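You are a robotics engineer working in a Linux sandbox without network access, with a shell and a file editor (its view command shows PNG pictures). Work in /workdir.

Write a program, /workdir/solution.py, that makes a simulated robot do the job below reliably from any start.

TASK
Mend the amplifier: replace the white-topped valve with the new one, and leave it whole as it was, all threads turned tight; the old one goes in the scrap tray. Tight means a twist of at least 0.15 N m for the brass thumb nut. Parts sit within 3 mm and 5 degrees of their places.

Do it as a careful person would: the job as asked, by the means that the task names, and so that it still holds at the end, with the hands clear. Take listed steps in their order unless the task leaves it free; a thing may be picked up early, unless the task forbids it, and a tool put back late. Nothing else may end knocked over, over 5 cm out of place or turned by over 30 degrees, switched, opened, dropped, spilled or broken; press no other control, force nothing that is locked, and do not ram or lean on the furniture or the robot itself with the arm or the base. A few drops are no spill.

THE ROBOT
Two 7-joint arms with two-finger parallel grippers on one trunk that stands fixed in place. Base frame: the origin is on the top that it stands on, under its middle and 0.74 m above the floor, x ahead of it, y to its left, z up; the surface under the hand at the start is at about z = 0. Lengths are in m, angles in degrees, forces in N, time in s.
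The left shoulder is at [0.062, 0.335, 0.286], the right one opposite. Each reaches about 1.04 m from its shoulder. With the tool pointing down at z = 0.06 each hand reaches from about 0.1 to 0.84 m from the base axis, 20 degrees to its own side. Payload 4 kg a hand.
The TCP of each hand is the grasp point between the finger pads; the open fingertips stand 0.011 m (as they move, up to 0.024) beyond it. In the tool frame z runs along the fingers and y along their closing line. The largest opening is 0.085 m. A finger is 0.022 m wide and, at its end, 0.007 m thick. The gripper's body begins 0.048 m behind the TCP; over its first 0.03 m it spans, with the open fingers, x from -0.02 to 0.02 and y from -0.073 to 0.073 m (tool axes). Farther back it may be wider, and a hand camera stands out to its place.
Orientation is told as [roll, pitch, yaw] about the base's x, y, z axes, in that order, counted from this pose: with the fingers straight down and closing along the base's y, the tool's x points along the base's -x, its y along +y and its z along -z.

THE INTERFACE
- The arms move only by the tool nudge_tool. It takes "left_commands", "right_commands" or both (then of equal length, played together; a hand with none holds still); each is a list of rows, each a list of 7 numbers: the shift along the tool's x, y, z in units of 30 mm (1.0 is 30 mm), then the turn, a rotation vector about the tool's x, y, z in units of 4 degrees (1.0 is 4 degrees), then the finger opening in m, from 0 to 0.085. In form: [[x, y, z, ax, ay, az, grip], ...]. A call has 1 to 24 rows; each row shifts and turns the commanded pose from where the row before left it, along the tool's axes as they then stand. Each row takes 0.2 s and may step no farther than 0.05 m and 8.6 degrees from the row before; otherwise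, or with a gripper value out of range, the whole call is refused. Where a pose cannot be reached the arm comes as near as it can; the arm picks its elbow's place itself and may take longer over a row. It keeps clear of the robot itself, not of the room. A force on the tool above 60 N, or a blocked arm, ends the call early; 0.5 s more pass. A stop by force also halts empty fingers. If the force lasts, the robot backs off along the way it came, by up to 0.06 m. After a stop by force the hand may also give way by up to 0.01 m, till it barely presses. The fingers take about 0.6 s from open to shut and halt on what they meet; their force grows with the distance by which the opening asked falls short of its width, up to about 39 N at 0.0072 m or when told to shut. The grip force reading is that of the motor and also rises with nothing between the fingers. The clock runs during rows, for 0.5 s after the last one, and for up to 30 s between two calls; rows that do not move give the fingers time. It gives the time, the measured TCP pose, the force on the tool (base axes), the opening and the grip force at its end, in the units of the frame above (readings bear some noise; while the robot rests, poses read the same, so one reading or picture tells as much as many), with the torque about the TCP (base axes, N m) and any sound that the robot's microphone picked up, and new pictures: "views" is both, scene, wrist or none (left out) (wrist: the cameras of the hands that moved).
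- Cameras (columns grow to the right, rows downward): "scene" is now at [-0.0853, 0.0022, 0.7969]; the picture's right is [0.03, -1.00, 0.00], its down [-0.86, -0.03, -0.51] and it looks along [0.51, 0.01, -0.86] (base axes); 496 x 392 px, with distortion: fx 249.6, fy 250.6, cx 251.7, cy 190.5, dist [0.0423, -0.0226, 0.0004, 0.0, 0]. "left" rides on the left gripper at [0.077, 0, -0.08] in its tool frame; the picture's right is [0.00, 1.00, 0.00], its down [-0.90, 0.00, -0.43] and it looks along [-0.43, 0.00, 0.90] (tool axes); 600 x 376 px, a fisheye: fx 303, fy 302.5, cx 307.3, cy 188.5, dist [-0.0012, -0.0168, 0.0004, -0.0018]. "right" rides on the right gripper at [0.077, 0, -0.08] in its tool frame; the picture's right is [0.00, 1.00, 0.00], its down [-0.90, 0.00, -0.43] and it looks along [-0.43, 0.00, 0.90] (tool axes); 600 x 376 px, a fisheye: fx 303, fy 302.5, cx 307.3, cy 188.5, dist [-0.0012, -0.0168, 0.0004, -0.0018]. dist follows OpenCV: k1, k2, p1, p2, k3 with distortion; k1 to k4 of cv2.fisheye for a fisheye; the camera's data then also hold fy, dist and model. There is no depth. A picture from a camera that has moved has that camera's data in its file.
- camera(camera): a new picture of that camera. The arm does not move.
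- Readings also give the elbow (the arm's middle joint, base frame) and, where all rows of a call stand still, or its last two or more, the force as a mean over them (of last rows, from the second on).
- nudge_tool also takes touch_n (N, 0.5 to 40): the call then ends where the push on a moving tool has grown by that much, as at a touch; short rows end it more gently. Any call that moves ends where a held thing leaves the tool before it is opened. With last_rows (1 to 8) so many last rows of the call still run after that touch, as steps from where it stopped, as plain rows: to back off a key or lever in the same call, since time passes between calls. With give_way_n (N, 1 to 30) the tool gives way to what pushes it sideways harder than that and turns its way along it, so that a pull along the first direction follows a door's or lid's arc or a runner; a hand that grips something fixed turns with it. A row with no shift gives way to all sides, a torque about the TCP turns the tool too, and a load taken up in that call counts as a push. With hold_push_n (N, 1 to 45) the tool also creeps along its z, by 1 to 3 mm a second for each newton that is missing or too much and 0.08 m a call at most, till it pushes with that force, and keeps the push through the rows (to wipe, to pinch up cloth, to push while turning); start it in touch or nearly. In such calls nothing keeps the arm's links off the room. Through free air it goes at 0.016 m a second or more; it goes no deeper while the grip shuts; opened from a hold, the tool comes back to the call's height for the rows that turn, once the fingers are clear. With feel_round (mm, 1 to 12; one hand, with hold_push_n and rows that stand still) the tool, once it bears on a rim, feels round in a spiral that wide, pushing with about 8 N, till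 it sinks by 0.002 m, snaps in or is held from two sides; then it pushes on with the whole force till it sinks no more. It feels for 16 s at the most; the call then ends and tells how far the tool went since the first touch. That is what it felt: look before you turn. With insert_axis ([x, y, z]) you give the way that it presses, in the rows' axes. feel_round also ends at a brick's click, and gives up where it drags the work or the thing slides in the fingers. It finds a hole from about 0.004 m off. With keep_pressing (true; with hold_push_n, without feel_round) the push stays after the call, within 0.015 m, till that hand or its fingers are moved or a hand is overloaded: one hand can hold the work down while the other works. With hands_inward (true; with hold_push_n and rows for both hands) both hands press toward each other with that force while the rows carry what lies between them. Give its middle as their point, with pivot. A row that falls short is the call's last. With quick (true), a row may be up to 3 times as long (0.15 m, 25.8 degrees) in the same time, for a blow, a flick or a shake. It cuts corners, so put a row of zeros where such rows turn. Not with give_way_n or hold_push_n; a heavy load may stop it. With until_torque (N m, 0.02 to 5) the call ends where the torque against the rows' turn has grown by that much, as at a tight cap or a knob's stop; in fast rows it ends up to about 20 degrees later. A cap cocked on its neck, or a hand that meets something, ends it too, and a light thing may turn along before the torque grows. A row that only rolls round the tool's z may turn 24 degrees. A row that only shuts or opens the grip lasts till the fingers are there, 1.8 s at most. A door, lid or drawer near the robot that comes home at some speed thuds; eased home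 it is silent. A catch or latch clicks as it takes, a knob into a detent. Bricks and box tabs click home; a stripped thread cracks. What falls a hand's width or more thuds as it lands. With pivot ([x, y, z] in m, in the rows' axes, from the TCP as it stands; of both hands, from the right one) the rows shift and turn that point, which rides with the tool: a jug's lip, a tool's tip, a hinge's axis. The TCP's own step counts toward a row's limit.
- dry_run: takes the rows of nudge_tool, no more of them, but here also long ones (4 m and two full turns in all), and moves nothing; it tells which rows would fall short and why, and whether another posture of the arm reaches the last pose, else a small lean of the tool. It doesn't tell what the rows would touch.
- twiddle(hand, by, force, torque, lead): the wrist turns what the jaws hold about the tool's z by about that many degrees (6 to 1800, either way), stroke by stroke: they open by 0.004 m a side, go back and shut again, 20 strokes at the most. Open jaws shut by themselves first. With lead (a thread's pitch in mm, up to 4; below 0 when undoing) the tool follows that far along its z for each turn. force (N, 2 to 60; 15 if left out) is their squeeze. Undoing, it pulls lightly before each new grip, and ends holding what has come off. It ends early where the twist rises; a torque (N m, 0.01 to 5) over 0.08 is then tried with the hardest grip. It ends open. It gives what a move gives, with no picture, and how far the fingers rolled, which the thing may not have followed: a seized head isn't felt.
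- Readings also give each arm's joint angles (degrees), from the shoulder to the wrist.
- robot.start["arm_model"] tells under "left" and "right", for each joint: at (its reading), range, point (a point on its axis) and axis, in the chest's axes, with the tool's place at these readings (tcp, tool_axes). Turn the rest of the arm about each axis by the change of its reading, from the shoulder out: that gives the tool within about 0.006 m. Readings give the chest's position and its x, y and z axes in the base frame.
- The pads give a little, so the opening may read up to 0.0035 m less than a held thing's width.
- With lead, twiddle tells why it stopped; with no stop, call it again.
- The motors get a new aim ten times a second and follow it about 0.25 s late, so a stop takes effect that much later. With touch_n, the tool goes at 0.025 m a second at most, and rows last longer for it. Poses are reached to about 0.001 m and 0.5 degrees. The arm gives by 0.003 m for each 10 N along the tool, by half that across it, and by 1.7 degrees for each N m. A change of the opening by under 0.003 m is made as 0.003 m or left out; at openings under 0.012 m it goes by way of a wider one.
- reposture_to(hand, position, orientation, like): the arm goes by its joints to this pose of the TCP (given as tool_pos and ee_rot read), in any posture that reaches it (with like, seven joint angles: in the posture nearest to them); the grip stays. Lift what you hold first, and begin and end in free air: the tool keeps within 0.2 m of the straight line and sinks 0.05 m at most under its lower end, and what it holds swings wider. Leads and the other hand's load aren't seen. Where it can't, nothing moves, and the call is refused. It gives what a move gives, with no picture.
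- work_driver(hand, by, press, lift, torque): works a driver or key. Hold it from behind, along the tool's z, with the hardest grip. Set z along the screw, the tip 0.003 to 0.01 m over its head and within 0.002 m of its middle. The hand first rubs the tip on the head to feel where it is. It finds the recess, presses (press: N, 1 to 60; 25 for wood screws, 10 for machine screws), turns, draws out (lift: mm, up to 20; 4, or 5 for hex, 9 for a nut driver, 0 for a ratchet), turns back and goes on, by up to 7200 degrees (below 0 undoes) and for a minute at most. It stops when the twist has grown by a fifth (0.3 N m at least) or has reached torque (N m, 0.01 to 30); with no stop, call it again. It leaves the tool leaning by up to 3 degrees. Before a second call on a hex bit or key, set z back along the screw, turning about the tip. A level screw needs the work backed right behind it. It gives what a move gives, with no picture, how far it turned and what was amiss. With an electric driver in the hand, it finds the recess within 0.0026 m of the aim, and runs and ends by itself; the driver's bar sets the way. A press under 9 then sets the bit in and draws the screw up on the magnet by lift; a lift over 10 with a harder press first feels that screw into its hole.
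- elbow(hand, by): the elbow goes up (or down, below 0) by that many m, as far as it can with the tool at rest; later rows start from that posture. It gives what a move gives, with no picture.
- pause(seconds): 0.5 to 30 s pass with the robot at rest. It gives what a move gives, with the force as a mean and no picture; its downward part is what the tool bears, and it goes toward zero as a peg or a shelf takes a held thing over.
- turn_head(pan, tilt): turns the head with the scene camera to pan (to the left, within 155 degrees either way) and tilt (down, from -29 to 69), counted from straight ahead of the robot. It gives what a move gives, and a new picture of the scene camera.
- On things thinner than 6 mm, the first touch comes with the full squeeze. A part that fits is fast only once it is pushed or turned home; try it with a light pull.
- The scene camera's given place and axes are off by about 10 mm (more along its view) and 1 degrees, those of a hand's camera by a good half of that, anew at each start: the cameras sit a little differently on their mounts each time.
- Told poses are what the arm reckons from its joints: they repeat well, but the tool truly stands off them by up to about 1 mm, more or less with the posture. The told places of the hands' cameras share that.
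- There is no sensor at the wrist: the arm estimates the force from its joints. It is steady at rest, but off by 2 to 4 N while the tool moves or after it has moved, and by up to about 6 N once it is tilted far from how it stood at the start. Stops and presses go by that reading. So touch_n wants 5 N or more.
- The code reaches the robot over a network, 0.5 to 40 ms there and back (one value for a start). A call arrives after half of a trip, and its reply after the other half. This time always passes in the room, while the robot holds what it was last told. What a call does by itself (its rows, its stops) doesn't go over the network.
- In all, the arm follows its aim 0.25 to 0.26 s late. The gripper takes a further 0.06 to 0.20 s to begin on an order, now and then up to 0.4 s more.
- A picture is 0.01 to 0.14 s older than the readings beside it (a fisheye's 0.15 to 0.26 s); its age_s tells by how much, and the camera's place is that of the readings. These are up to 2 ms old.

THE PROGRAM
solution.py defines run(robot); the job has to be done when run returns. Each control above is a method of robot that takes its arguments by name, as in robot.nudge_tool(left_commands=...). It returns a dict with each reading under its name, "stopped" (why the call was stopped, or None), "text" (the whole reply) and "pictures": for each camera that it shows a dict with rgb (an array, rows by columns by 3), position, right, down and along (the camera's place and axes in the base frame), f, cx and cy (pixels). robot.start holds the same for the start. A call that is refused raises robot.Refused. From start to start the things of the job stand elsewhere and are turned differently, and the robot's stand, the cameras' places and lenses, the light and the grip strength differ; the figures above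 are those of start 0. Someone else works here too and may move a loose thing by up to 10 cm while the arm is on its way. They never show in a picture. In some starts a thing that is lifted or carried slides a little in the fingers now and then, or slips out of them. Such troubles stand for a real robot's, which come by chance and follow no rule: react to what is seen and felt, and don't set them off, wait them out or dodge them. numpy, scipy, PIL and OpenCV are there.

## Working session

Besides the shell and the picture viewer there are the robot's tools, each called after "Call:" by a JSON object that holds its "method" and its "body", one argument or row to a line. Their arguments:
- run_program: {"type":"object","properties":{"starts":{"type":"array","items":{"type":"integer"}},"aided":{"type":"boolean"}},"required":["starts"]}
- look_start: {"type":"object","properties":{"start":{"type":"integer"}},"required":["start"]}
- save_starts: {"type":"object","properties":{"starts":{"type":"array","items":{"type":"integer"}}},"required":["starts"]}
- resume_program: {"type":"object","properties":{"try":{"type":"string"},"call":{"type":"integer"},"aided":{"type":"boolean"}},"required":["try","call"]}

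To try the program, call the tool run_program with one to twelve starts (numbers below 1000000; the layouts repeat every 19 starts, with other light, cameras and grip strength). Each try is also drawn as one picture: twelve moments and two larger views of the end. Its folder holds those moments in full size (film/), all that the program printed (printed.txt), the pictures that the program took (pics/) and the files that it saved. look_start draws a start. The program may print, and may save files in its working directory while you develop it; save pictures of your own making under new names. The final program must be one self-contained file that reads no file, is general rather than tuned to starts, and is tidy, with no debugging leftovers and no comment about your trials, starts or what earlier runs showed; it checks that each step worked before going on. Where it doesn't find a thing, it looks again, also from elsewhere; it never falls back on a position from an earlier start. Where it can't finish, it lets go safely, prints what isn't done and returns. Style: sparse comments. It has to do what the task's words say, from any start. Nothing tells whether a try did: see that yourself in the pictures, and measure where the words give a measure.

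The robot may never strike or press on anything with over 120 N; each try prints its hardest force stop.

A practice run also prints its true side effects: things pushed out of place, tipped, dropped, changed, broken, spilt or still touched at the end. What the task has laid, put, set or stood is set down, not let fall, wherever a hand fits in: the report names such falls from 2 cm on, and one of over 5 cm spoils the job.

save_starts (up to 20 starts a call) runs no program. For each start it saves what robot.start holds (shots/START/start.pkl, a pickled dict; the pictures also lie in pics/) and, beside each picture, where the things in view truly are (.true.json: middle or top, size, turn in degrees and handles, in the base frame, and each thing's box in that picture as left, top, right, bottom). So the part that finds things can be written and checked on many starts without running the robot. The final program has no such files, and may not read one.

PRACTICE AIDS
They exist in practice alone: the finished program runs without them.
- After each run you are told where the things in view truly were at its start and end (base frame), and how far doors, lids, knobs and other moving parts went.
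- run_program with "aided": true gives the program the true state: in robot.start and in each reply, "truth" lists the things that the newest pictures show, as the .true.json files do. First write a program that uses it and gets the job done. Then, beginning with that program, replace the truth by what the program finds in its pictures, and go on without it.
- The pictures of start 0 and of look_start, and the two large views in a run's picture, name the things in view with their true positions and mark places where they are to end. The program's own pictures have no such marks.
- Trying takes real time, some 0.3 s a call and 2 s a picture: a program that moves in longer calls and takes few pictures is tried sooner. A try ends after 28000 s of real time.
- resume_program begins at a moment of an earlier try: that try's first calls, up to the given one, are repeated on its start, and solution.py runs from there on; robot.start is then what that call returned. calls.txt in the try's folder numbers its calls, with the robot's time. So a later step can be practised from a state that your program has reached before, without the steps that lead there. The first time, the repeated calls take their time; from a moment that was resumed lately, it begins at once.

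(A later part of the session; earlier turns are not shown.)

Call:
{"method": "run_program", "body": {
  "starts": [0,1,2,3],
  "aided": true
}}

```text
start 0: the program ran to its end; ended at 472 s after 260 calls; force stops 0; side effects: none; picture: runs/019_start0/film.png
truly, at the start (base frame, m): black valve cage middle [0.321, -0.01, 0.105], turned -90.0 degrees; valve middle [0.321, 0.024, 0.097], turned -90.0 degrees; valve middle [0.323, -0.225, 0.025], turned 68.0 degrees; brass thumb nut middle [0.321, -0.01, 0.152], turned -90.0 degrees; white-topped valve middle [0.321, -0.044, 0.097], turned -90.0 degrees; scrap tray top [0.285, 0.195, 0.013], turned -90.0 degrees; valve amplifier middle [0.349, -0.01, 0.084], turned -90.0 degrees; scrap tray middle [0.285, 0.195, 0.021], turned -90.0 degrees; blue parts board middle [0.345, -0.01, 0.013], turned -90.0 degrees; amplifier leaflet middle [0.6, -0.034, 0.133], turned -88.0 degrees
truly, at the end (base frame, m): black valve cage middle [0.426, 0.19, 0.049], turned -90.0 degrees; valve middle [0.321, 0.024, 0.097], turned -90.0 degrees; valve middle [0.321, -0.044, 0.097], turned -92.0 degrees; brass thumb nut middle [0.405, -0.194, 0.016], turned -105.0 degrees; white-topped valve middle [0.285, 0.193, 0.028], turned 169.0 degrees; scrap tray top [0.285, 0.195, 0.013], turned -90.0 degrees; valve amplifier middle [0.349, -0.01, 0.084], turned -90.0 degrees; blue parts board middle [0.345, -0.01, 0.013], turned -90.0 degrees; amplifier leaflet middle [0.6, -0.034, 0.133], turned -88.0 degrees; scrap tray middle [0.285, 0.195, 0.021], turned -90.0 degrees
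fit_new_valve: the new valve does not go home
fit_new_valve: the new valve was not found
fit_new_valve: the new valve was not found
Not done: fit new valve, refit cage, refit nut, finish

start 1: the program ran to its end; ended at 298 s after 169 calls; force stops 0; side effects: none; picture: runs/019_start1/film.png
truly, at the start (base frame, m): black valve cage middle [0.321, 0.09, 0.105], turned -90.0 degrees; valve middle [0.321, 0.124, 0.097], turned -90.0 degrees; valve middle [0.269, -0.175, 0.025], turned 51.0 degrees; brass thumb nut middle [0.321, 0.09, 0.152], turned -90.0 degrees; white-topped valve middle [0.321, 0.056, 0.097], turned -90.0 degrees; scrap tray top [0.285, 0.295, 0.013], turned -90.0 degrees; valve amplifier middle [0.349, 0.09, 0.084], turned -90.0 degrees; scrap tray middle [0.285, 0.295, 0.021], turned -90.0 degrees; amplifier leaflet middle [0.607, 0.081, 0.133], turned -92.0 degrees
truly, at the end (base frame, m): black valve cage middle [0.321, 0.09, 0.105], turned -90.0 degrees; valve middle [0.321, 0.124, 0.097], turned -90.0 degrees; valve middle [0.265, -0.171, 0.024], turned 129.0 degrees; brass thumb nut middle [0.397, -0.104, 0.016], turned -26.0 degrees; white-topped valve middle [0.321, 0.056, 0.097], turned -90.0 degrees; scrap tray top [0.285, 0.295, 0.013], turned -90.0 degrees; valve amplifier middle [0.349, 0.09, 0.084], turned -90.0 degrees; blue parts board middle [0.345, 0.09, 0.013], turned -90.0 degrees; amplifier leaflet middle [0.607, 0.081, 0.133], turned -92.0 degrees
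remove_nut: the nut slipped out of the left hand
remove_nut: the nut was not found
remove_nut: the nut was not found
Not done: remove nut, remove cage, scrap old valve, fit new valve, refit cage, refit nut, finish

start 2: the program ran to its end; ended at 652 s after 407 calls; force stops 0; side effects: none; picture: runs/019_start2/film.png
truly, at the start (base frame, m): black valve cage middle [0.271, 0.04, 0.105], turned -90.0 degrees; valve middle [0.271, 0.074, 0.097], turned -90.0 degrees; valve middle [0.218, -0.234, 0.024], turned -22.0 degrees; brass thumb nut middle [0.271, 0.04, 0.152], turned -90.0 degrees; white-topped valve middle [0.271, 0.006, 0.097], turned -90.0 degrees; scrap tray top [0.235, 0.245, 0.013], turned -90.0 degrees; amplifier leaflet middle [0.553, 0.055, 0.133], turned -94.0 degrees; scrap tray middle [0.235, 0.245, 0.021], turned -90.0 degrees; valve amplifier middle [0.299, 0.04, 0.084], turned -90.0 degrees; blue parts board middle [0.295, 0.04, 0.013], turned -90.0 degrees
truly, at the end (base frame, m): black valve cage middle [0.271, 0.041, 0.105], turned -90.0 degrees; valve middle [0.271, 0.074, 0.097], turned -90.0 degrees; valve middle [0.271, 0.006, 0.097], turned -91.0 degrees; brass thumb nut middle [0.344, -0.152, 0.016], turned -11.0 degrees; white-topped valve middle [0.24, 0.24, 0.028], turned 167.0 degrees; scrap tray top [0.235, 0.245, 0.013], turned -90.0 degrees; valve amplifier middle [0.299, 0.04, 0.084], turned -90.0 degrees; blue parts board middle [0.295, 0.04, 0.013], turned -90.0 degrees; amplifier leaflet middle [0.553, 0.055, 0.133], turned -94.0 degrees
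refit_nut: the nut was not found
refit_nut: the nut was not found
refit_nut: the nut was not found
Not done: refit nut, finish

start 3: the program ran to its end; ended at 556 s after 310 calls; force stops 0; side effects: none; picture: runs/019_start3/film.png
truly, at the start (base frame, m): black valve cage middle [0.221, -0.01, 0.105], turned -90.0 degrees; valve middle [0.221, 0.024, 0.097], turned -90.0 degrees; valve middle [0.182, -0.313, 0.019], turned -12.0 degrees; brass thumb nut middle [0.221, -0.01, 0.152], turned -90.0 degrees; white-topped valve middle [0.221, -0.044, 0.097], turned -90.0 degrees; scrap tray top [0.185, 0.195, 0.013], turned -90.0 degrees; amplifier leaflet middle [0.498, -0.012, 0.133], turned -91.0 degrees; valve amplifier middle [0.249, -0.01, 0.084], turned -90.0 degrees; blue parts board middle [0.245, -0.01, 0.013], turned -90.0 degrees; scrap tray middle [0.185, 0.195, 0.021], turned -90.0 degrees
truly, at the end (base frame, m): black valve cage middle [0.323, 0.189, 0.049], turned -91.0 degrees; valve middle [0.221, 0.024, 0.097], turned -90.0 degrees; valve middle [0.221, -0.044, 0.098], turned -92.0 degrees; brass thumb nut middle [0.292, -0.201, 0.016], turned -105.0 degrees; white-topped valve middle [0.186, 0.195, 0.028], turned 168.0 degrees; scrap tray top [0.185, 0.195, 0.013], turned -90.0 degrees; valve amplifier middle [0.249, -0.01, 0.084], turned -90.0 degrees; blue parts board middle [0.245, -0.01, 0.013], turned -90.0 degrees; amplifier leaflet middle [0.498, -0.012, 0.133], turned -91.0 degrees; scrap tray middle [0.185, 0.195, 0.021], turned -90.0 degrees
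fit_new_valve: the pins do not go into the socket
fit_new_valve: the new valve does not go home
fit_new_valve: the new valve was not found
Not done: fit new valve, refit cage, refit nut, finish
```

```bash
cd /workdir && cat runs/019_start0/log.txt | cut -c1-230 | awk '/remove_cage/{p=1} p' | head -230
```

```text
109 237.3 remove_cage.take_cage.reach_for.feel L10 {'touch_n': 7} [321.7,-9.6,146.3] [0.3,0.0,90.5] F[-0.8,-0.5,0.2] g68.9 q[50,27,-4,104,2,50,36] 
110 239.0 take_cage.take.shut.wait L1  [321.7,-9.6,146.5] [0.3,0.1,90.5] F[-1.1,0.1,-0.7] g50.0 q[50,27,-4,104,2,49,36] 
        T black valve cage [322,-10,105] -90.0 0
111 240.5 remove_cage.take_cage.back_off.move L5  [321.4,-9.2,166.5] [0.3,0.1,90.5] F[-1.1,-0.4,-1.6] g50.0 q[49,25,-4,102,2,53,36] 
        T black valve cage [321,-9,125] -90.0 0
112 242.7 remove_cage.take_cage.back_off.move L8  [321.8,-10.0,257.7] [0.2,0.1,90.5] F[-1.0,-0.1,-3.1] g50.0 q[50,19,-2,93,1,68,37] 
        T black valve cage [322,-10,216] -90.0 0
113 244.6 put_cage_aside.set_down.cross.travel L6  [426.8,190.5,255.1] [0.2,0.0,90.6] F[-1.7,-1.1,-2.3] g50.0 q[24,15,4,100,-1,66,70] 
        T black valve cage [426,190,214] -90.0 0
114 245.7 put_cage_aside.set_down.cross.travel L3  [426.2,190.7,134.7] [0.2,0.0,90.5] F[-0.2,-0.6,-0.8] g50.0 q[24,24,5,112,-3,44,72] 
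        T black valve cage [426,190,93] -90.0 0
115 247.8 remove_cage.put_cage_aside.set_down.feel L8 {'touch_n': 7} [426.5,189.7,95.9] [0.3,0.1,90.5] F[-0.8,0.8,-1.9] g50.0 q[24,29,4,114,-4,38,72] 
        T black valve cage [426,190,55] -90.0 0
116 249.9 remove_cage.put_cage_aside.set_down.feel L15 {'touch_n': 7} [426.3,190.1,90.5] [0.2,0.1,90.5] F[-0.6,-0.8,0.2] g50.0 q[24,29,4,114,-4,37,72] stopped in row 8 (left hand): the force on the tool changed by as much as was a
        T black valve cage [426,190,49] -90.0 0
117 251.3 remove_cage.put_cage_aside.set_down.feel L11 {'touch_n': 7} [426.5,190.3,90.5] [0.2,0.1,90.5] F[-1.3,-0.1,0.5] g50.0 q[23,29,4,114,-4,37,72] stopped in row 4 (left hand): the force on the tool changed by as much as was a
118 252.2 put_cage_aside.set_down.open.wait L1  [426.5,190.3,90.5] [0.2,0.1,90.5] F[-0.9,-0.7,0.2] g68.3 q[23,29,4,114,-4,37,72] 
119 253.7 put_cage_aside.set_down.back_off.move L5  [425.8,190.0,151.0] [0.1,0.2,90.5] F[-0.4,-0.4,-0.9] g68.3 q[24,22,4,110,-2,47,71] 
120 254.9 sight_amplifier.cross.rise.move L3  [426.4,190.2,210.2] [0.1,0.2,90.5] F[-1.2,-0.1,-1.8] g68.3 q[23,17,4,105,-2,58,70] 
121 257.6 take_old_valve.sight_amplifier.cross.travel L7  [321.9,-9.5,209.4] [0.2,-0.3,36.8] F[-0.5,-1.1,0.4] g68.3 q[44,23,-12,98,6,60,85] 
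122 259.1 take_old_valve.sight_amplifier.cross.travel L1  [320.7,-10.8,209.6] [0.2,-0.3,36.8] F[-0.8,-0.5,0.1] g68.3 q[44,23,-12,98,6,60,85] 
123  take_old_valve.sight_amplifier.look.picture L 
124 259.9 sight_amplifier.cross.rise.move L1  [320.8,-10.7,209.5] [0.2,-0.3,36.8] F[-0.9,-0.6,0.1] g68.3 q[44,23,-12,98,6,60,85] 
125 265.2 take_old_valve.sight_amplifier.cross.travel L24  [320.6,-10.3,209.2] [0.1,0.2,-142.9] F[-0.9,-0.8,-0.3] g68.3 q[73,23,28,99,-12,61,-78] 
126 266.0 take_old_valve.sight_amplifier.cross.travel L1  [320.4,-10.1,209.3] [0.1,0.2,-143.1] F[-1.0,-0.8,-0.4] g68.3 q[73,23,28,99,-12,61,-77] 
127  take_old_valve.sight_amplifier.look.picture L 
amp [ 0.3219 -0.0101  0.    ] 0.4835438394322564 [60, 72]
domes 34.819042 140.70573 [-0.    -0.034 -0.   ]
red behind 0.0
128 267.0 grip_standing.reach_for.open.wait L1  [320.5,-10.1,209.2] [0.1,0.2,-143.2] F[-1.0,-0.9,-0.3] g44.4 q[73,23,28,99,-12,61,-77] 
129 267.7 reach_for.cross.rise.move L1  [320.5,-10.1,209.2] [0.1,0.2,-143.1] F[-1.0,-0.8,-0.2] g44.4 q[73,23,28,99,-12,61,-77] 
130 271.7 grip_standing.reach_for.cross.travel L17  [321.2,-44.4,209.4] [-0.2,-0.3,90.3] F[-1.6,0.2,-0.2] g44.4 q[54,25,-2,93,1,62,33] 
131 272.4 grip_standing.reach_for.cross.travel L1  [321.2,-43.8,190.5] [-0.1,-0.3,90.5] F[-1.5,0.2,0.5] g44.4 q[54,27,-2,94,1,59,33] 
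132 273.2 reach_for.cross.travel.arrive L1  [321.9,-44.8,192.0] [-0.2,0.2,90.5] F[-0.9,-0.2,-1.0] g44.4 q[53,26,-2,95,1,59,34] 
133 276.5 take_old_valve.grip_standing.reach_for.feel L14 {'touch_n': 7} [321.9,-43.8,121.2] [-0.1,0.1,90.5] F[0.0,-0.2,1.2] g44.4 q[53,32,-2,100,2,48,33] 
134 277.7 grip_standing.take.shut.wait L1  [321.3,-45.0,121.7] [0.0,0.2,90.5] F[-3.2,-0.4,2.0] g28.7 q[53,32,-3,100,2,48,33] 
135 279.6 scrap_old_valve.take_old_valve.back_off.move L7  [322.1,-44.3,141.6] [-0.1,0.2,90.5] F[-0.6,-0.8,-0.5] g28.7 q[53,30,-3,99,2,51,33] heard: pop
        T white-topped valve [322,-43,117] -90.0 0
136 281.7 scrap_old_valve.take_old_valve.back_off.move L8  [321.9,-43.7,253.0] [-0.2,0.2,90.5] F[-0.5,-0.9,-0.6] g28.7 q[53,23,-2,88,1,69,34] 
        T white-topped valve [322,-43,228] -90.0 0
137 282.5 inspect.cross.rise.move L1  [321.6,-43.9,261.3] [-0.2,0.2,90.5] F[-1.4,-0.4,-0.5] g28.7 q[53,22,-2,87,1,70,34] 
        T white-topped valve [322,-43,236] -90.0 0
138 284.6 scrap_old_valve.inspect.cross.travel L8  [330.2,14.9,290.8] [-16.6,11.2,33.6] F[-0.6,-0.2,0.2] g28.7 q[26,8,-14,105,-16,55,114] 
        T white-topped valve [331,7,267] -147.0 20
139 285.8 scrap_old_valve.inspect.open.wait R1  [212.6,-272.9,775.5] [-49.2,-28.1,87.8] F[3.4,-2.5,0.2] g55.9 q[18,-28,1,48,-2,106,-124] 
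        T white-topped valve [330,7,267] -147.0 20
140 289.5 scrap_old_valve.inspect.cross.swing R {'like': '[50,-3,0,108,0,75,-64]'} [239.8,-113.9,314.9] [0.1,0.2,166.0] F[1.6,-0.1,0.5] g55.9 q[44,-3,-6,108,-0,75,-64] 
141 293.3 scrap_old_valve.inspect.cross.travel R16  [330.2,-58.7,271.1] [0.9,-70.4,88.9] F[0.5,-3.1,0.2] g56.4 q[8,24,16,138,-80,80,-19] 
142  scrap_old_valve.inspect.look.picture R 
143 296.9 scrap_old_valve.inspect.travel L15  [330.4,14.5,290.4] [17.7,9.7,151.5] F[-2.3,-0.1,-0.1] g28.7 q[34,7,-4,106,-19,56,1] 
        T white-topped valve [329,6,267] -29.0 20
144  scrap_old_valve.inspect.look.picture R 
145 300.6 scrap_old_valve.inspect.travel L15  [330.2,15.0,291.0] [1.8,-20.0,-95.0] F[-1.3,-0.1,0.3] g28.4 q[42,7,5,106,-20,56,-113] 
        T white-topped valve [330,6,267] 76.0 20
146  scrap_old_valve.inspect.look.picture R 
held [-0.0011 -0.0003  0.0665] [ 0.0124 -0.0007 -0.9999] 90.0017250694891 357.1256379493576 [213, 55] [0.3299 0.0059 0.2677]
147 301.4 scrap_old_valve.pass_down.move R1  [330.2,-49.3,271.1] [0.5,-69.4,89.4] F[0.6,-1.9,0.2] g56.4 q[10,23,16,138,-81,78,-21] 
148 302.2 scrap_old_valve.pass_down.move.arrive R1  [329.9,-50.1,269.1] [0.6,-69.4,89.3] F[0.6,-1.3,0.5] g56.4 q[10,23,16,138,-81,78,-20] 
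149 302.9 scrap_old_valve.pass_down.move.arrive R1  [329.9,-50.1,270.1] [-0.9,-68.9,91.2] F[1.0,-0.9,0.3] g56.4 q[10,22,16,137,-80,77,-21] 
150 305.2 scrap_old_valve.pass_down.feel R9 {'touch_n': 7} [330.0,-12.5,255.9] [-0.7,-68.9,91.0] F[1.0,-3.5,0.7] g55.9 q[16,25,12,138,-89,74,-18] 
151 307.1 pass_down.take.shut.wait R1  [330.1,-12.7,256.0] [-0.6,-68.9,90.9] F[1.9,-3.5,0.7] g31.6 q[16,25,12,138,-89,74,-18] 
152 308.2 scrap_old_valve.pass_down.open.wait L1  [329.9,15.0,290.7] [1.8,-20.0,-95.1] F[-1.3,0.4,0.1] g55.9 q[42,7,5,106,-20,56,-113] 
        T white-topped valve [329,6,267] 76.0 20
153 309.2 scrap_old_valve.pass_down.back_off.move L2  [329.9,20.0,304.4] [1.8,-20.0,-95.1] F[-0.8,-1.0,1.3] g55.9 q[42,6,6,105,-20,59,-113] 
154 310.5 scrap_old_valve.back_off.move L4  [330.2,35.1,347.2] [1.9,-20.0,-95.2] F[-1.2,0.6,0.4] g55.9 q[41,3,6,100,-18,67,-114] 
155 312.2 scrap_old_valve.use.park.swing L {'like': '[50,-3,0,108,0,75,-114]'} [239.2,113.7,315.7] [0.0,-0.1,-116.1] F[-1.3,0.4,-0.3] g55.9 q[48,-3,-2,108,-0,75,-114] 
156 315.6 scrap_old_valve.use.park.swing L {'like': '[20,-28,0,48,0,105,-114]'} [212.8,272.9,776.1] [52.5,-19.2,-95.9] F[-1.3,-1.1,2.4] g55.9 q[22,-28,-1,48,2,105,-115] 
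157 320.7 search.look_down.cross.travel R23  [280.5,198.1,254.8] [0.5,-0.1,-112.0] F[0.6,-0.6,-0.4] g31.6 q[70,38,5,61,-2,81,2] 
        T white-topped valve [274,182,242] 162.0 89
158  search.look_down.look.picture R 
found tray [0.2845 0.1949 0.0165] 1.4484968397360896 0.0
159 322.2 lay_down.set_down.cross.travel R4  [282.6,210.6,239.1] [0.5,0.2,-88.2] F[-0.1,0.2,0.8] g31.6 q[67,40,-1,60,1,79,24] 
        T white-topped valve [283,193,226] -175.0 89
160 323.6 lay_down.set_down.cross.travel R4  [284.9,210.2,86.4] [0.6,0.2,-88.3] F[0.5,-0.5,-1.0] g31.6 q[67,49,-0,73,1,57,24] 
        T white-topped valve [285,193,74] -175.0 89
161 325.9 scrap_old_valve.lay_down.set_down.feel R8 {'touch_n': 7} [283.8,209.4,47.1] [0.5,0.1,-88.3] F[0.0,-0.4,1.1] g31.6 q[67,52,-0,75,1,53,24] 
        T white-topped valve [284,193,34] -175.0 89
162 328.2 scrap_old_valve.lay_down.set_down.feel R14 {'touch_n': 7} [284.9,210.8,41.7] [0.6,0.6,-88.3] F[0.4,0.1,0.6] g31.6 q[67,52,-1,75,1,52,24] stopped in row 9 (right hand): the force on the tool changed by as much as was aske
        T white-topped valve [285,194,29] -177.0 90
163 329.7 scrap_old_valve.lay_down.set_down.feel R10 {'touch_n': 7} [284.5,210.8,41.8] [0.6,0.1,-88.3] F[0.4,-0.6,0.1] g31.6 q[67,52,-0,75,1,52,23] stopped in row 5 (right hand): the force on the tool changed by as much as was ask
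        T white-topped valve [285,194,29] -175.0 89
164 330.7 lay_down.set_down.open.wait R1  [284.4,210.5,41.5] [0.6,0.1,-88.3] F[0.4,-0.7,-0.8] g39.9 q[67,52,-0,75,1,52,23] 
        T white-topped valve [285,193,28] 169.0 92
165 332.0 lay_down.set_down.back_off.move R4  [283.2,210.4,101.8] [0.7,0.2,-88.3] F[0.1,0.8,-1.7] g39.9 q[67,48,-1,73,2,59,23] 
166  scrap_old_valve.look.picture R 
167 333.6 look_down.cross.rise.move R5  [283.5,209.7,209.5] [0.7,0.1,-88.3] F[-0.1,-0.5,-0.8] g39.9 q[67,42,-2,64,2,74,23] 
168 336.5 search.look_down.cross.travel R11  [323.2,-227.1,209.5] [-0.3,0.2,-157.4] F[0.4,1.5,-1.6] g39.9 q[40,4,21,123,-2,53,4] 
169  search.look_down.look.picture R 
top level new valve 15.748184
found new valve [ 0.3184 -0.2278  0.0247] 71.39356647545267 71.39356647545267
170 338.5 fit_new_valve.take_lying_valve.open.wait R1  [323.2,-227.2,209.4] [-0.1,0.1,-157.4] F[0.5,1.7,-1.9] g44.0 q[40,4,20,123,-2,54,4] 
171 342.7 fit_new_valve.take_lying_valve.cross.travel R18  [344.7,-262.5,209.8] [23.9,-3.1,69.1] F[-1.3,2.0,0.1] g44.0 q[35,24,47,108,-24,81,-88] 
172 344.6 fit_new_valve.take_lying_valve.cross.travel R3  [344.0,-261.9,106.1] [23.9,-3.1,69.0] F[-0.3,1.1,1.0] g44.0 q[30,36,42,115,-33,66,-78] 
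173  fit_new_valve.take_lying_valve.look.picture R 
top level new valve 25.246826
valve [ 0.3192 -0.2231  0.0247] 72.6148194907776
174 346.3 fit_new_valve.take_lying_valve.move R1  [335.1,-250.2,79.2] [24.0,-3.1,70.0] F[0.7,-0.4,0.4] g44.0 q[30,38,39,118,-36,62,-76] 
175 349.8 fit_new_valve.take_lying_valve.feel R11 {'touch_n': 7} [320.1,-244.7,42.7] [23.9,-3.1,70.0] F[0.7,1.5,-0.3] g44.0 q[30,42,37,122,-41,56,-72] 
176 351.0 take_lying_valve.take.shut.wait R1  [322.2,-245.1,42.9] [23.6,-3.2,69.9] F[2.7,0.2,-0.7] g31.6 q[30,42,37,122,-41,56,-72] 
        T valve [320,-224,25] 151.0 92
177 352.3 fit_new_valve.take_lying_valve.back_off.move R4  [335.0,-252.0,79.7] [23.9,-3.2,70.0] F[-2.1,-0.2,-1.8] g31.6 q[31,38,40,118,-36,62,-76] 
        T valve [333,-231,61] 151.0 92
178 354.2 present.cross.rise.move R7  [334.9,-251.7,240.4] [23.8,-3.1,70.0] F[-1.1,0.6,-1.6] g31.6 q[38,20,46,106,-22,84,-93] 
        T valve [333,-231,222] 151.0 92
179 357.8 fit_new_valve.present.cross.travel R15  [329.9,-20.9,253.4] [-0.1,-76.5,89.5] F[0.8,-2.1,0.4] g31.3 q[18,34,22,141,-90,88,-7] 
        T valve [330,5,263] -126.0 23
180  fit_new_valve.present.picture R 
181 361.6 fit_new_valve.present.cross.swing L {'like': '[50,-3,0,108,0,75,-55]'} [239.8,113.2,315.3] [0.0,0.0,-174.9] F[-0.5,-0.2,0.2] g55.9 q[44,-3,-6,108,-0,75,-55] 
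        T valve [329,5,263] -126.0 23
182 366.1 fit_new_valve.present.cross.travel L20  [330.4,30.9,336.6] [-16.5,11.3,33.4] F[-1.7,0.1,-0.3] g55.9 q[34,4,-2,100,-18,65,116] 
183 366.9 fit_new_valve.present.pass_up.travel L1  [330.3,30.1,337.8] [-16.5,11.3,33.5] F[-1.0,0.4,0.7] g55.9 q[34,4,-2,100,-18,65,115] 
184 369.6 fit_new_valve.present.pass_up.feel L11 {'touch_n': 7} [330.1,12.9,289.6] [-16.4,11.4,33.5] F[-1.7,-0.6,1.1] g55.9 q[35,8,-3,106,-18,56,116] 
185 370.8 pass_up.take.shut.wait L1  [329.6,13.3,289.8] [-16.1,11.2,33.6] F[-1.6,1.8,1.3] g28.4 q[35,8,-3,105,-18,56,115] 
        T valve [330,4,263] -126.0 23
186 371.9 present.pass_up.open.wait R1  [329.8,-20.7,253.3] [-1.6,-76.2,91.4] F[0.7,-2.7,0.1] g55.9 q[18,34,22,140,-90,88,-7] 
        T valve [330,4,263] -126.0 22
187 373.2 present.pass_up.back_off.move R4  [329.8,-69.7,264.8] [0.2,-76.2,89.3] F[1.7,-2.0,-1.4] g55.9 q[10,32,25,140,-79,91,-8] 
188 374.0 line_up_key.inspect.cross.travel L1  [330.0,14.1,289.6] [-16.4,11.4,33.6] F[-1.4,-0.9,1.1] g28.4 q[35,7,-3,106,-18,56,116] 
        T valve [330,5,263] -126.0 23
189 374.8 line_up_key.inspect.cross.travel R1  [329.5,-60.9,270.5] [0.0,-70.1,90.0] F[1.9,-2.2,-0.4] g55.9 q[16,24,26,138,-79,84,-18] 
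        T valve [331,5,263] -126.0 23
190  line_up_key.inspect.look.picture R 
191 378.4 fit_new_valve.line_up_key.inspect.travel L15  [330.1,14.4,289.4] [17.5,9.5,151.5] F[-1.5,-0.2,1.1] g28.4 q[42,7,5,106,-20,57,2] 
        T valve [330,6,263] -8.0 19
192  line_up_key.inspect.look.picture R 
193 381.9 fit_new_valve.line_up_key.inspect.travel L15  [329.7,14.3,289.8] [1.6,-19.9,-94.8] F[-1.3,0.1,1.6] g28.4 q[49,7,13,106,-21,57,-112] 
        T valve [330,5,263] 106.0 18
194  line_up_key.inspect.look.picture R 
held [ 0.0012 -0.0005  0.0693] [-0.0386  0.0192 -0.9991] -54.65825344459616 235.49237118787582 [221, 54] [0.3299 0.0044 0.2638]
off -20.13420864625911
195 383.2 fit_new_valve.line_up_key.back_off.move R3  [329.5,-126.1,294.9] [-0.3,-70.0,90.2] F[1.6,-0.3,-1.0] g55.9 q[6,21,31,135,-66,90,-21] 
196 387.2 fit_new_valve.use.park.swing R {'like': '[50,-3,0,108,0,75,-21]'} [239.5,-113.3,315.4] [0.1,0.1,-150.6] F[-0.2,-1.1,-0.5] g55.9 q[47,-3,-3,108,0,75,-21] 
197 390.6 fit_new_valve.use.park.swing R {'like': '[20,-28,0,48,0,105,-21]'} [213.5,-273.3,775.8] [-26.9,50.2,166.4] F[1.4,-1.3,-0.9] g55.9 q[20,-28,-0,48,0,105,-21] 
198 392.7 insert.sight_amplifier.cross.travel L7  [321.6,-10.1,244.7] [0.0,-0.1,-143.2] F[-0.9,-0.1,1.6] g28.4 q[59,20,10,94,-4,66,-85] 
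        T valve [321,-10,216] 57.0 2
199 393.4 insert.sight_amplifier.cross.travel L1  [321.7,-9.7,245.0] [0.0,-0.2,-143.1] F[-1.0,-0.2,1.5] g28.4 q[59,20,10,94,-4,66,-85] 
        T valve [322,-10,216] 57.0 2
200  insert.sight_amplifier.look.picture L 
201 394.2 sight_amplifier.cross.rise.move L1  [321.7,-9.7,245.0] [0.0,-0.2,-143.1] F[-1.0,-0.2,1.6] g28.4 q[59,20,10,94,-4,66,-85] 
202 399.6 insert.sight_amplifier.cross.travel L24  [321.8,-9.8,244.8] [-0.1,-0.1,36.9] F[-1.2,0.1,0.6] g28.1 q[33,22,-27,94,11,67,80] 
        T valve [322,-9,212] -125.0 2
203 400.3 insert.sight_amplifier.cross.travel L1  [321.7,-9.8,244.6] [-0.1,-0.1,37.0] F[-1.2,0.1,0.6] g28.1 q[33,22,-27,94,11,67,80] 
        T valve [322,-9,211] -125.0 2
204  insert.sight_amplifier.look.picture L 
amp [ 0.322  -0.0103  0.    ] 0.45825183273295667 [77, 62]
205 401.9 fit_new_valve.insert.cross.travel L5  [321.9,-46.5,238.2] [1.2,-2.3,70.1] F[-1.0,0.3,1.2] g28.1 q[44,27,-19,86,10,71,46] 
        T valve [322,-44,205] -92.0 1
206 402.7 insert.cross.travel.arrive L1  [323.0,-45.5,240.3] [1.2,-2.3,70.7] F[-1.0,-0.1,-0.4] g28.1 q[43,27,-19,86,10,71,46] 
        T valve [323,-43,207] -91.0 1
207 403.4 insert.cross.travel.arrive L1  [323.0,-45.8,239.2] [0.9,-1.8,70.1] F[-1.2,0.2,0.5] g28.1 q[43,26,-19,87,10,70,46] 
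        T valve [323,-43,206] -92.0 1
208 407.8 fit_new_valve.insert.feel L19 {'touch_n': 7} [322.7,-46.6,149.5] [1.0,-1.8,70.1] F[-1.0,-0.3,0.7] g28.1 q[44,33,-18,95,12,56,44] 
        T valve [323,-44,116] -92.0 1
209 408.5 fit_new_valve.insert.arrive L1  [322.6,-45.8,149.7] [1.2,-2.3,70.1] F[-2.3,0.5,0.2] g28.1 q[44,33,-18,95,12,57,43] 
        T valve [323,-43,117] -92.0 1
210  fit_new_valve.insert.picture L 
211 412.3 fit_new_valve.insert.feel L19 {'touch_n': 6} [321.6,-47.0,131.1] [1.2,-2.3,70.1] F[-1.7,-0.4,1.5] g28.1 q[44,34,-17,96,13,54,43] stopped in row 16 (left hand): the force on the tool changed by as much as was asked; the c
        T valve [322,-44,98] -92.0 1
212 413.6 fit_new_valve.insert.feel L7 {'touch_n': 6} [321.7,-46.7,131.1] [1.2,-2.3,70.1] F[-1.9,-0.7,1.7] g28.1 q[44,34,-17,96,13,54,43] stopped in row 4 (left hand): the force on the tool changed by as much as was asked; the com
213 416.2 fit_new_valve.insert.wait L10 {'hold_push_n': 25} [321.1,-46.7,129.5] [1.0,-2.3,70.0] F[-6.6,4.9,25.7] g28.1 q[45,34,-17,96,14,54,42] heard: snap
        T valve [321,-44,97] -92.0 1
TROUBLE the new valve does not go home
214 417.2 recover.feel L11 {'touch_n': 12} [320.8,-46.6,129.6] [0.8,-2.3,70.0] F[-0.2,-0.1,1.2] g28.1 q[45,34,-17,97,14,53,42] stopped in row 2 (left hand): the force on the tool changed by as much as was asked; the commanded pose
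        T valve [321,-44,97] -92.0 0
215 418.6 recover.feel L10 {'touch_n': 12} [320.8,-46.5,129.6] [0.7,-2.2,70.0] F[-1.7,-1.1,0.4] g28.1 q[45,34,-18,97,14,53,42] stopped in row 5 (left hand): the force on the tool changed by as much as was asked; the commanded pose
216 419.6 recover.open.wait L1  [321.6,-46.8,129.8] [1.0,-2.3,70.4] F[0.1,-0.4,0.6] g40.8 q[44,34,-17,96,14,54,42] 
217 420.9 recover L4  [321.8,-48.4,179.7] [0.9,-2.3,70.4] F[-0.8,-0.6,-0.2] g40.8 q[44,31,-19,92,12,62,43] 
218 422.1 recover.open.wait L1  [321.9,-48.6,179.9] [0.9,-2.3,70.4] F[-1.8,-1.0,0.3] g44.9 q[44,31,-19,92,12,62,43] 
219 423.1 look_down.cross.rise.move L2  [321.9,-48.9,210.9] [0.9,-2.3,70.4] F[-0.7,-0.2,-0.7] g44.9 q[43,28,-19,89,11,66,44] 
220 424.8 search.look_down.cross.travel L6  [270.0,-212.0,209.2] [0.1,-0.5,111.3] F[-1.2,-0.6,1.0] g44.9 q[64,42,-9,63,6,76,-4] 
221  search.look_down.look.picture L 
222 426.3 search.look_down.cross.travel L4  [389.2,-193.1,209.2] [0.3,-0.6,121.9] F[-0.9,-1.1,1.6] g44.9 q[55,48,-7,51,5,82,-2] 
223  search.look_down.look.picture L 
224 429.9 search.look_down.cross.travel L11  [265.4,187.5,211.5] [0.0,-0.4,144.4] F[-1.1,-0.3,0.2] g44.9 q[34,-0,-0,126,0,54,1] 
225  search.look_down.look.picture L 
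226 431.4 search.look_down.cross.travel L4  [396.1,189.6,211.1] [0.0,-0.6,156.8] F[-1.9,-0.8,0.6] g44.9 q[30,14,9,109,-3,57,4] 
227  search.look_down.look.picture L 
228 435.2 search.look_down.cross.travel L12  [246.3,-259.4,209.3] [0.0,-0.4,107.5] F[-1.7,0.8,-0.6] g44.4 q[68,48,-10,52,8,81,-4] 
229  search.look_down.look.picture L 
230 437.3 search.look_down.cross.travel L3  [340.7,-220.6,209.4] [0.2,-0.5,116.8] F[-1.5,0.2,0.0] g44.4 q[60,48,-8,51,6,81,-3] 
231  search.look_down.look.picture L 
232 441.1 search.look_down.cross.travel L14  [300.8,315.4,213.3] [-0.2,-0.2,175.8] F[-0.8,-0.2,-0.4] g44.9 q[22,-2,18,128,1,54,-0] 
233  search.look_down.look.picture L 
234 442.4 search.look_down.cross.travel L3  [392.7,319.6,211.7] [-0.3,-0.5,177.6] F[-2.0,-0.4,0.7] g44.4 q[18,10,19,114,-4,56,5] 
235  search.look_down.look.picture L 
236 445.6 search.look_down.cross.travel L9  [267.4,-10.7,211.2] [0.0,-0.3,120.6] F[-1.1,-0.1,0.3] g44.4 q[55,19,-5,103,2,59,-1] 
237  search.look_down.look.picture L 
238 447.8 search.look_down.cross.travel L4  [396.6,-10.5,210.6] [0.0,-0.4,134.1] F[-0.8,0.2,0.6] g44.9 q[45,28,0,88,-0,64,1] 
239  search.look_down.look.picture L 
TROUBLE the new valve was not found
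240 450.0 recover L4  [397.5,-9.9,259.6] [0.0,-0.4,134.1] F[-0.1,-0.3,1.0] g44.4 q[45,26,0,82,0,73,1] 
241 452.0 search.look_down.cross.travel L7  [267.9,-210.9,208.2] [-0.2,-0.3,110.8] F[-0.3,-0.7,0.6] g44.9 q[66,42,-6,64,4,75,-2] 
242  search.look_down.look.picture L 
243 453.5 search.look_down.cross.travel L4  [387.8,-193.5,209.3] [0.0,-0.2,121.8] F[-0.1,0.0,0.4] g44.4 q[56,47,-3,52,2,81,-1] 
244  search.look_down.look.picture L 
245 456.5 search.look_down.cross.travel L11  [263.6,189.6,208.9] [0.0,0.1,144.6] F[-0.3,-0.8,1.2] g44.9 q[38,-1,3,128,0,53,1] 
246  search.look_down.look.picture L 
247 458.1 search.look_down.cross.travel L4  [394.6,190.4,209.5] [-0.1,0.0,156.6] F[-1.8,-0.3,0.7] g44.9 q[33,14,13,110,-4,56,5] 
248  search.look_down.look.picture L 
249 461.4 search.look_down.cross.travel L12  [243.7,-258.5,209.0] [0.0,-0.1,107.1] F[-0.3,0.2,1.0] g44.4 q[70,47,-6,53,4,80,-2] 
250  search.look_down.look.picture L 
251 462.7 search.look_down.cross.travel L3  [339.3,-220.5,208.9] [0.0,-0.1,116.7] F[-0.9,-1.8,1.1] g44.9 q[61,47,-4,53,3,80,-1] 
252  search.look_down.look.picture L 
253 466.3 search.look_down.cross.travel L14  [301.0,316.9,209.4] [0.3,0.2,175.8] F[-1.6,-0.2,0.2] g44.9 q[25,-2,22,129,1,53,1] 
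254  search.look_down.look.picture L 
255 467.6 search.look_down.cross.travel L3  [393.0,320.2,209.0] [0.0,-0.1,177.4] F[-1.1,0.0,0.4] g44.4 q[22,11,24,115,-5,55,7] 
256  search.look_down.look.picture L 
257 470.2 search.look_down.cross.travel L9  [265.7,-11.5,209.0] [-0.2,0.2,120.8] F[-0.1,0.5,0.7] g44.9 q[58,18,-1,104,1,58,-0] 
258  search.look_down.look.picture L 
259 472.4 search.look_down.cross.travel L4  [395.2,-10.2,210.1] [-0.1,0.1,134.4] F[-1.2,-0.8,1.0] g44.9 q[49,28,6,89,-3,64,3] 
260  search.look_down.look.picture L 
TROUBLE the new valve was not found
cpu 7.630468053
```

```bash
cd /workdir && cat > dev/lg.sh <<'EOF'
#!/bin/bash
# lg.sh run [from to] : notes only, or the calls from..to
f=/workdir/runs/$1/log.txt
if [ -z "$2" ]; then awk '/^[0-9]+ /{n=$1; if ($0 ~ /heard|left the tool|above 60|blocked/) print substr($0,1,60) " ..." substr($0,length($0)-60); next} /^        T/{next} {print "[" n "] " $0}' $f | cut -c1-200
else awk -v a=$2 -v b=$3 '/^[0-9]+ /{n=$1} n>=a && n<=b' $f | sed -e 's/the force on the tool changed by as much as was.*/TOUCH/' -e 's/ q\[[^]]*\]//' | cut -c1-${4:-210}; fi
EOF
chmod +x dev/lg.sh; for s in 1 2 3; do echo == $s; dev/lg.sh 019_start$s; done
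```

```text
== 1
[14] calibrate [372, 271, 17, 138] [0.3216 0.0881 0.    ] 0.7980292485648325 [0.3214 0.088  0.145 ] [-0.002  -0.0003 -0.0029  0.0015  0.0067 -0.0111]
[27] calibrate [303, 224, 5, 90] [0.3216 0.0906 0.    ] -0.15209358642157966 [0.3211 0.091  0.145 ] [ 0.0091 -0.0024  0.0051 -0.0107 -0.0023 -0.0011]
[27] top level new valve 20.984993
[36] amp [0.322  0.0907 0.    ] -0.01973025264234607 [55, 38]
[36] nut [0.3217 0.0905 0.145 ] 62
85 195.9 put_nut_aside.set_down.cross.travel L4  [395.7,-101 ...ing left the tool; the commanded pose is now the measured one
[85] TROUBLE the nut slipped out of the left hand
[97] amp [0.3224 0.0909 0.    ] -0.002580197859348738 [53, 44]
[97] nut [0.3224 0.0909 0.1498] 0
[128] TROUBLE the nut was not found
[138] amp [0.3221 0.0908 0.    ] 0.0007814623843673074 [41, 52]
[138] nut [0.3221 0.0908 0.1498] 0
[169] TROUBLE the nut was not found
[169] cpu 6.158673445
== 2
[14] calibrate [377, 274, 9, 121] [0.2702 0.0398 0.    ] -0.30975373554266933 [0.2699 0.0394 0.145 ] [ 0.0052 -0.006   0.0016 -0.0091 -0.0074  0.0095]
[27] calibrate [303, 225, 18, 73] [0.2718 0.0404 0.    ] -0.759755080595067 [0.2716 0.0403 0.145 ] [ 0.001  -0.0032  0.0022 -0.012  -0.0189  0.0216]
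[27] top level new valve 45.43937
[36] amp [0.2711 0.0404 0.    ] -0.8166103085621849 [58, 34]
[36] nut [0.2712 0.0405 0.145 ] 55
[99] amp [0.2712 0.0404 0.    ] -0.889996020298276 [33, 58]
[99] cage [0.2718 0.0401 0.0672] -1.8364611955001606 176
[123] amp [0.2712 0.0406 0.    ] -0.863982484783771 [45, 74]
[123] domes 41.138023 156.75708 [-0.    -0.034 -0.   ]
[123] red behind 0.0
129 259.9 grip_standing.take.shut.wait L1  [270.4,6.4,121.3] ...89.1] F[2.4,0.2,0.1] g28.9 q[52,25,-6,114,4,41,30] heard: pop
[141] held [-0.0016 -0.      0.0703] [ 0.0195 -0.0229 -0.9995] 89.96297676572651 358.7629983467334 [210, 49] [0.328  0.004  0.2642]
[152] found tray [0.2372 0.2452 0.0165] -0.17778951775732318 0.0
[163] top level new valve 49.322174
[163] found new valve [ 0.2308 -0.2332  0.0233] 0.0 97.96316914936592
[171] top level new valve 51.380405
[171] valve [ 0.2328 -0.233   0.0233] 90.98492396830511
[194] held [ 0.0007 -0.0001  0.0647] [-0.0207  0.0085 -0.9997] 54.39243556423952 326.04780634085085 [224, 48] [ 0.33   -0.0069  0.2678]
[194] off 178.3366575574653
[215] held [-0.0009 -0.0008  0.0652] [ 0.0321  0.02   -0.9993] -149.83741632621502 302.0857406269969 [245, 58] [ 0.3302 -0.0061  0.2666]
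[215] off -1.9029462726693964
[225] amp [0.2708 0.0398 0.    ] -0.18077242305967042 [56, 82]
234 440.4 fit_new_valve.insert.wait R10 {'hold_push_n': 25}  ... F[-4.5,-6.9,25.4] g28.9 q[65,25,10,114,-7,39,38] heard: snap
[248] amp [0.2711 0.0407 0.    ] -0.8564903377814689 [76, 45]
[248] cage [0.2671 0.0406 0.0638] -0.6212025490144145 21
[261] found cage [0.371  0.2382 0.049 ] -1.8214121566345338 0.0
[265] close cage [0.3733 0.2408 0.009 ] -1.1728331666012621 95 (array([0.3725, 0.2396, 0.009 ]), np.float64(-0.5983908830316634))
[265] both cage [0.3732 0.2409 0.009 ] -1.192776627045773
[276] amp still 48
[290] amp [0.2714 0.0406 0.    ] -0.8663123470337177 [39, 65]
[290] cage [0.2717 0.0409 0.0669] -1.38109982946941 195
[298] amp [0.2713 0.0407 0.    ] -0.8468179840503006 [63, 37]
[298] nut [0.2713 0.0407 0.1498] 0
[329] TROUBLE the nut was not found
[337] amp [0.2711 0.0407 0.    ] -0.9202478491341426 [62, 39]
[337] nut [0.2711 0.0407 0.1498] 0
[368] TROUBLE the nut was not found
[376] amp [0.2714 0.0405 0.    ] -0.8806875925207245 [62, 39]
[376] nut [0.2714 0.0405 0.1498] 0
[407] TROUBLE the nut was not found
[407] cpu 13.527877528
== 3
[14] calibrate [330, 252, 21, 128] [ 0.2208 -0.0088  0.    ] -0.8808644950336592 [ 0.2206 -0.009   0.145 ] [ 0.0047 -0.0009 -0.013   0.002  -0.0055  0.0172]
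[27] calibrate [345, 276, 8, 86] [ 0.2213 -0.0102  0.    ] -1.2257981328108964 [ 0.2209 -0.0101  0.145 ] [ 0.0028 -0.0051 -0.0043 -0.0069 -0.      0.0316]
[27] top level new valve 25.54657
[36] amp [ 0.2219 -0.0103  0.    ] -1.3066363482266141 [68, 67]
[36] nut [ 0.2212 -0.01    0.145 ] 41
[104] amp [ 0.2219 -0.0102  0.    ] -1.373118854692352 [61, 67]
[104] cage [ 0.2219 -0.0111  0.0675] -1.5885015077811726 157
[127] amp [ 0.2219 -0.0105  0.    ] -1.2943037956474606 [60, 77]
[127] domes 37.381927 153.20216 [-0.    -0.034 -0.   ]
[127] red behind 0.0
134 274.5 scrap_old_valve.take_old_valve.back_off.move L7  [ ....6] F[0.1,-0.8,-1.5] g28.8 q[60,25,-9,108,6,46,19] heard: pop
[145] held [-0.0013 -0.0002  0.0653] [ 0.0131 -0.0032 -0.9999] 89.89231040637769 -0.21188804820498097 [231, 67] [0.3297 0.0063 0.2685]
[155] found tray [0.1864 0.1958 0.0165] -0.3972059238942876 0.0
[166] top level new valve 49.5406
[166] found new valve [ 0.1817 -0.3111  0.0201] -89.8791199635579 90.12088003644212
[174] top level new valve 39.744827
[174] valve [ 0.1832 -0.3147  0.0198] 91.55116017523963
[197] held [-0.0007  0.0001  0.0685] [ 0.0168 -0.0038 -0.9999] 54.366066742596296 125.12988343643562 [188, 54] [ 0.331  -0.0048  0.264 ]
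[197] off 19.229355054525854
[207] amp [ 0.2207 -0.0091  0.    ] -0.6541456993608674 [92, 56]
[219] TROUBLE the pins do not go into the socket
[229] held [-0.0024  0.0008  0.065 ] [ 0.0391 -0.016  -0.9991] -70.80512547218352 115.08209842534797 [223, 52] [ 0.3297 -0.0059  0.2659]
[229] off -95.84786148668411
[248] held [ 0.0006 -0.0001  0.0641] [ 0.009   0.0045 -0.9999] -12.615058091080817 129.54733025022705 [246, 58] [ 0.3299 -0.0077  0.2684]
[248] off -52.16042847226758
[266] held [-0.0007  0.0003  0.0662] [ 0.0135 -0.0053 -0.9999] -34.5283262246525 58.69615673264038 [251, 54] [ 0.3307 -0.0063  0.2666]
[266] off -3.2249242680694863
[276] amp [ 0.2208 -0.0091  0.    ] -0.6362580210595827 [88, 58]
284 524.5 fit_new_valve.insert.wait R10 {'hold_push_n': 25}  ... F[-0.6,-5.0,24.4] g28.3 q[37,22,-30,123,17,38,8] heard: snap
[284] TROUBLE the new valve does not go home
286 526.7 recover.feel R11 {'touch_n': 12} [220.8,-43.5,126. ...pose now lies on the row's line, as far along as the tool got
[310] TROUBLE the new valve was not found
[310] cpu 7.23039536
```

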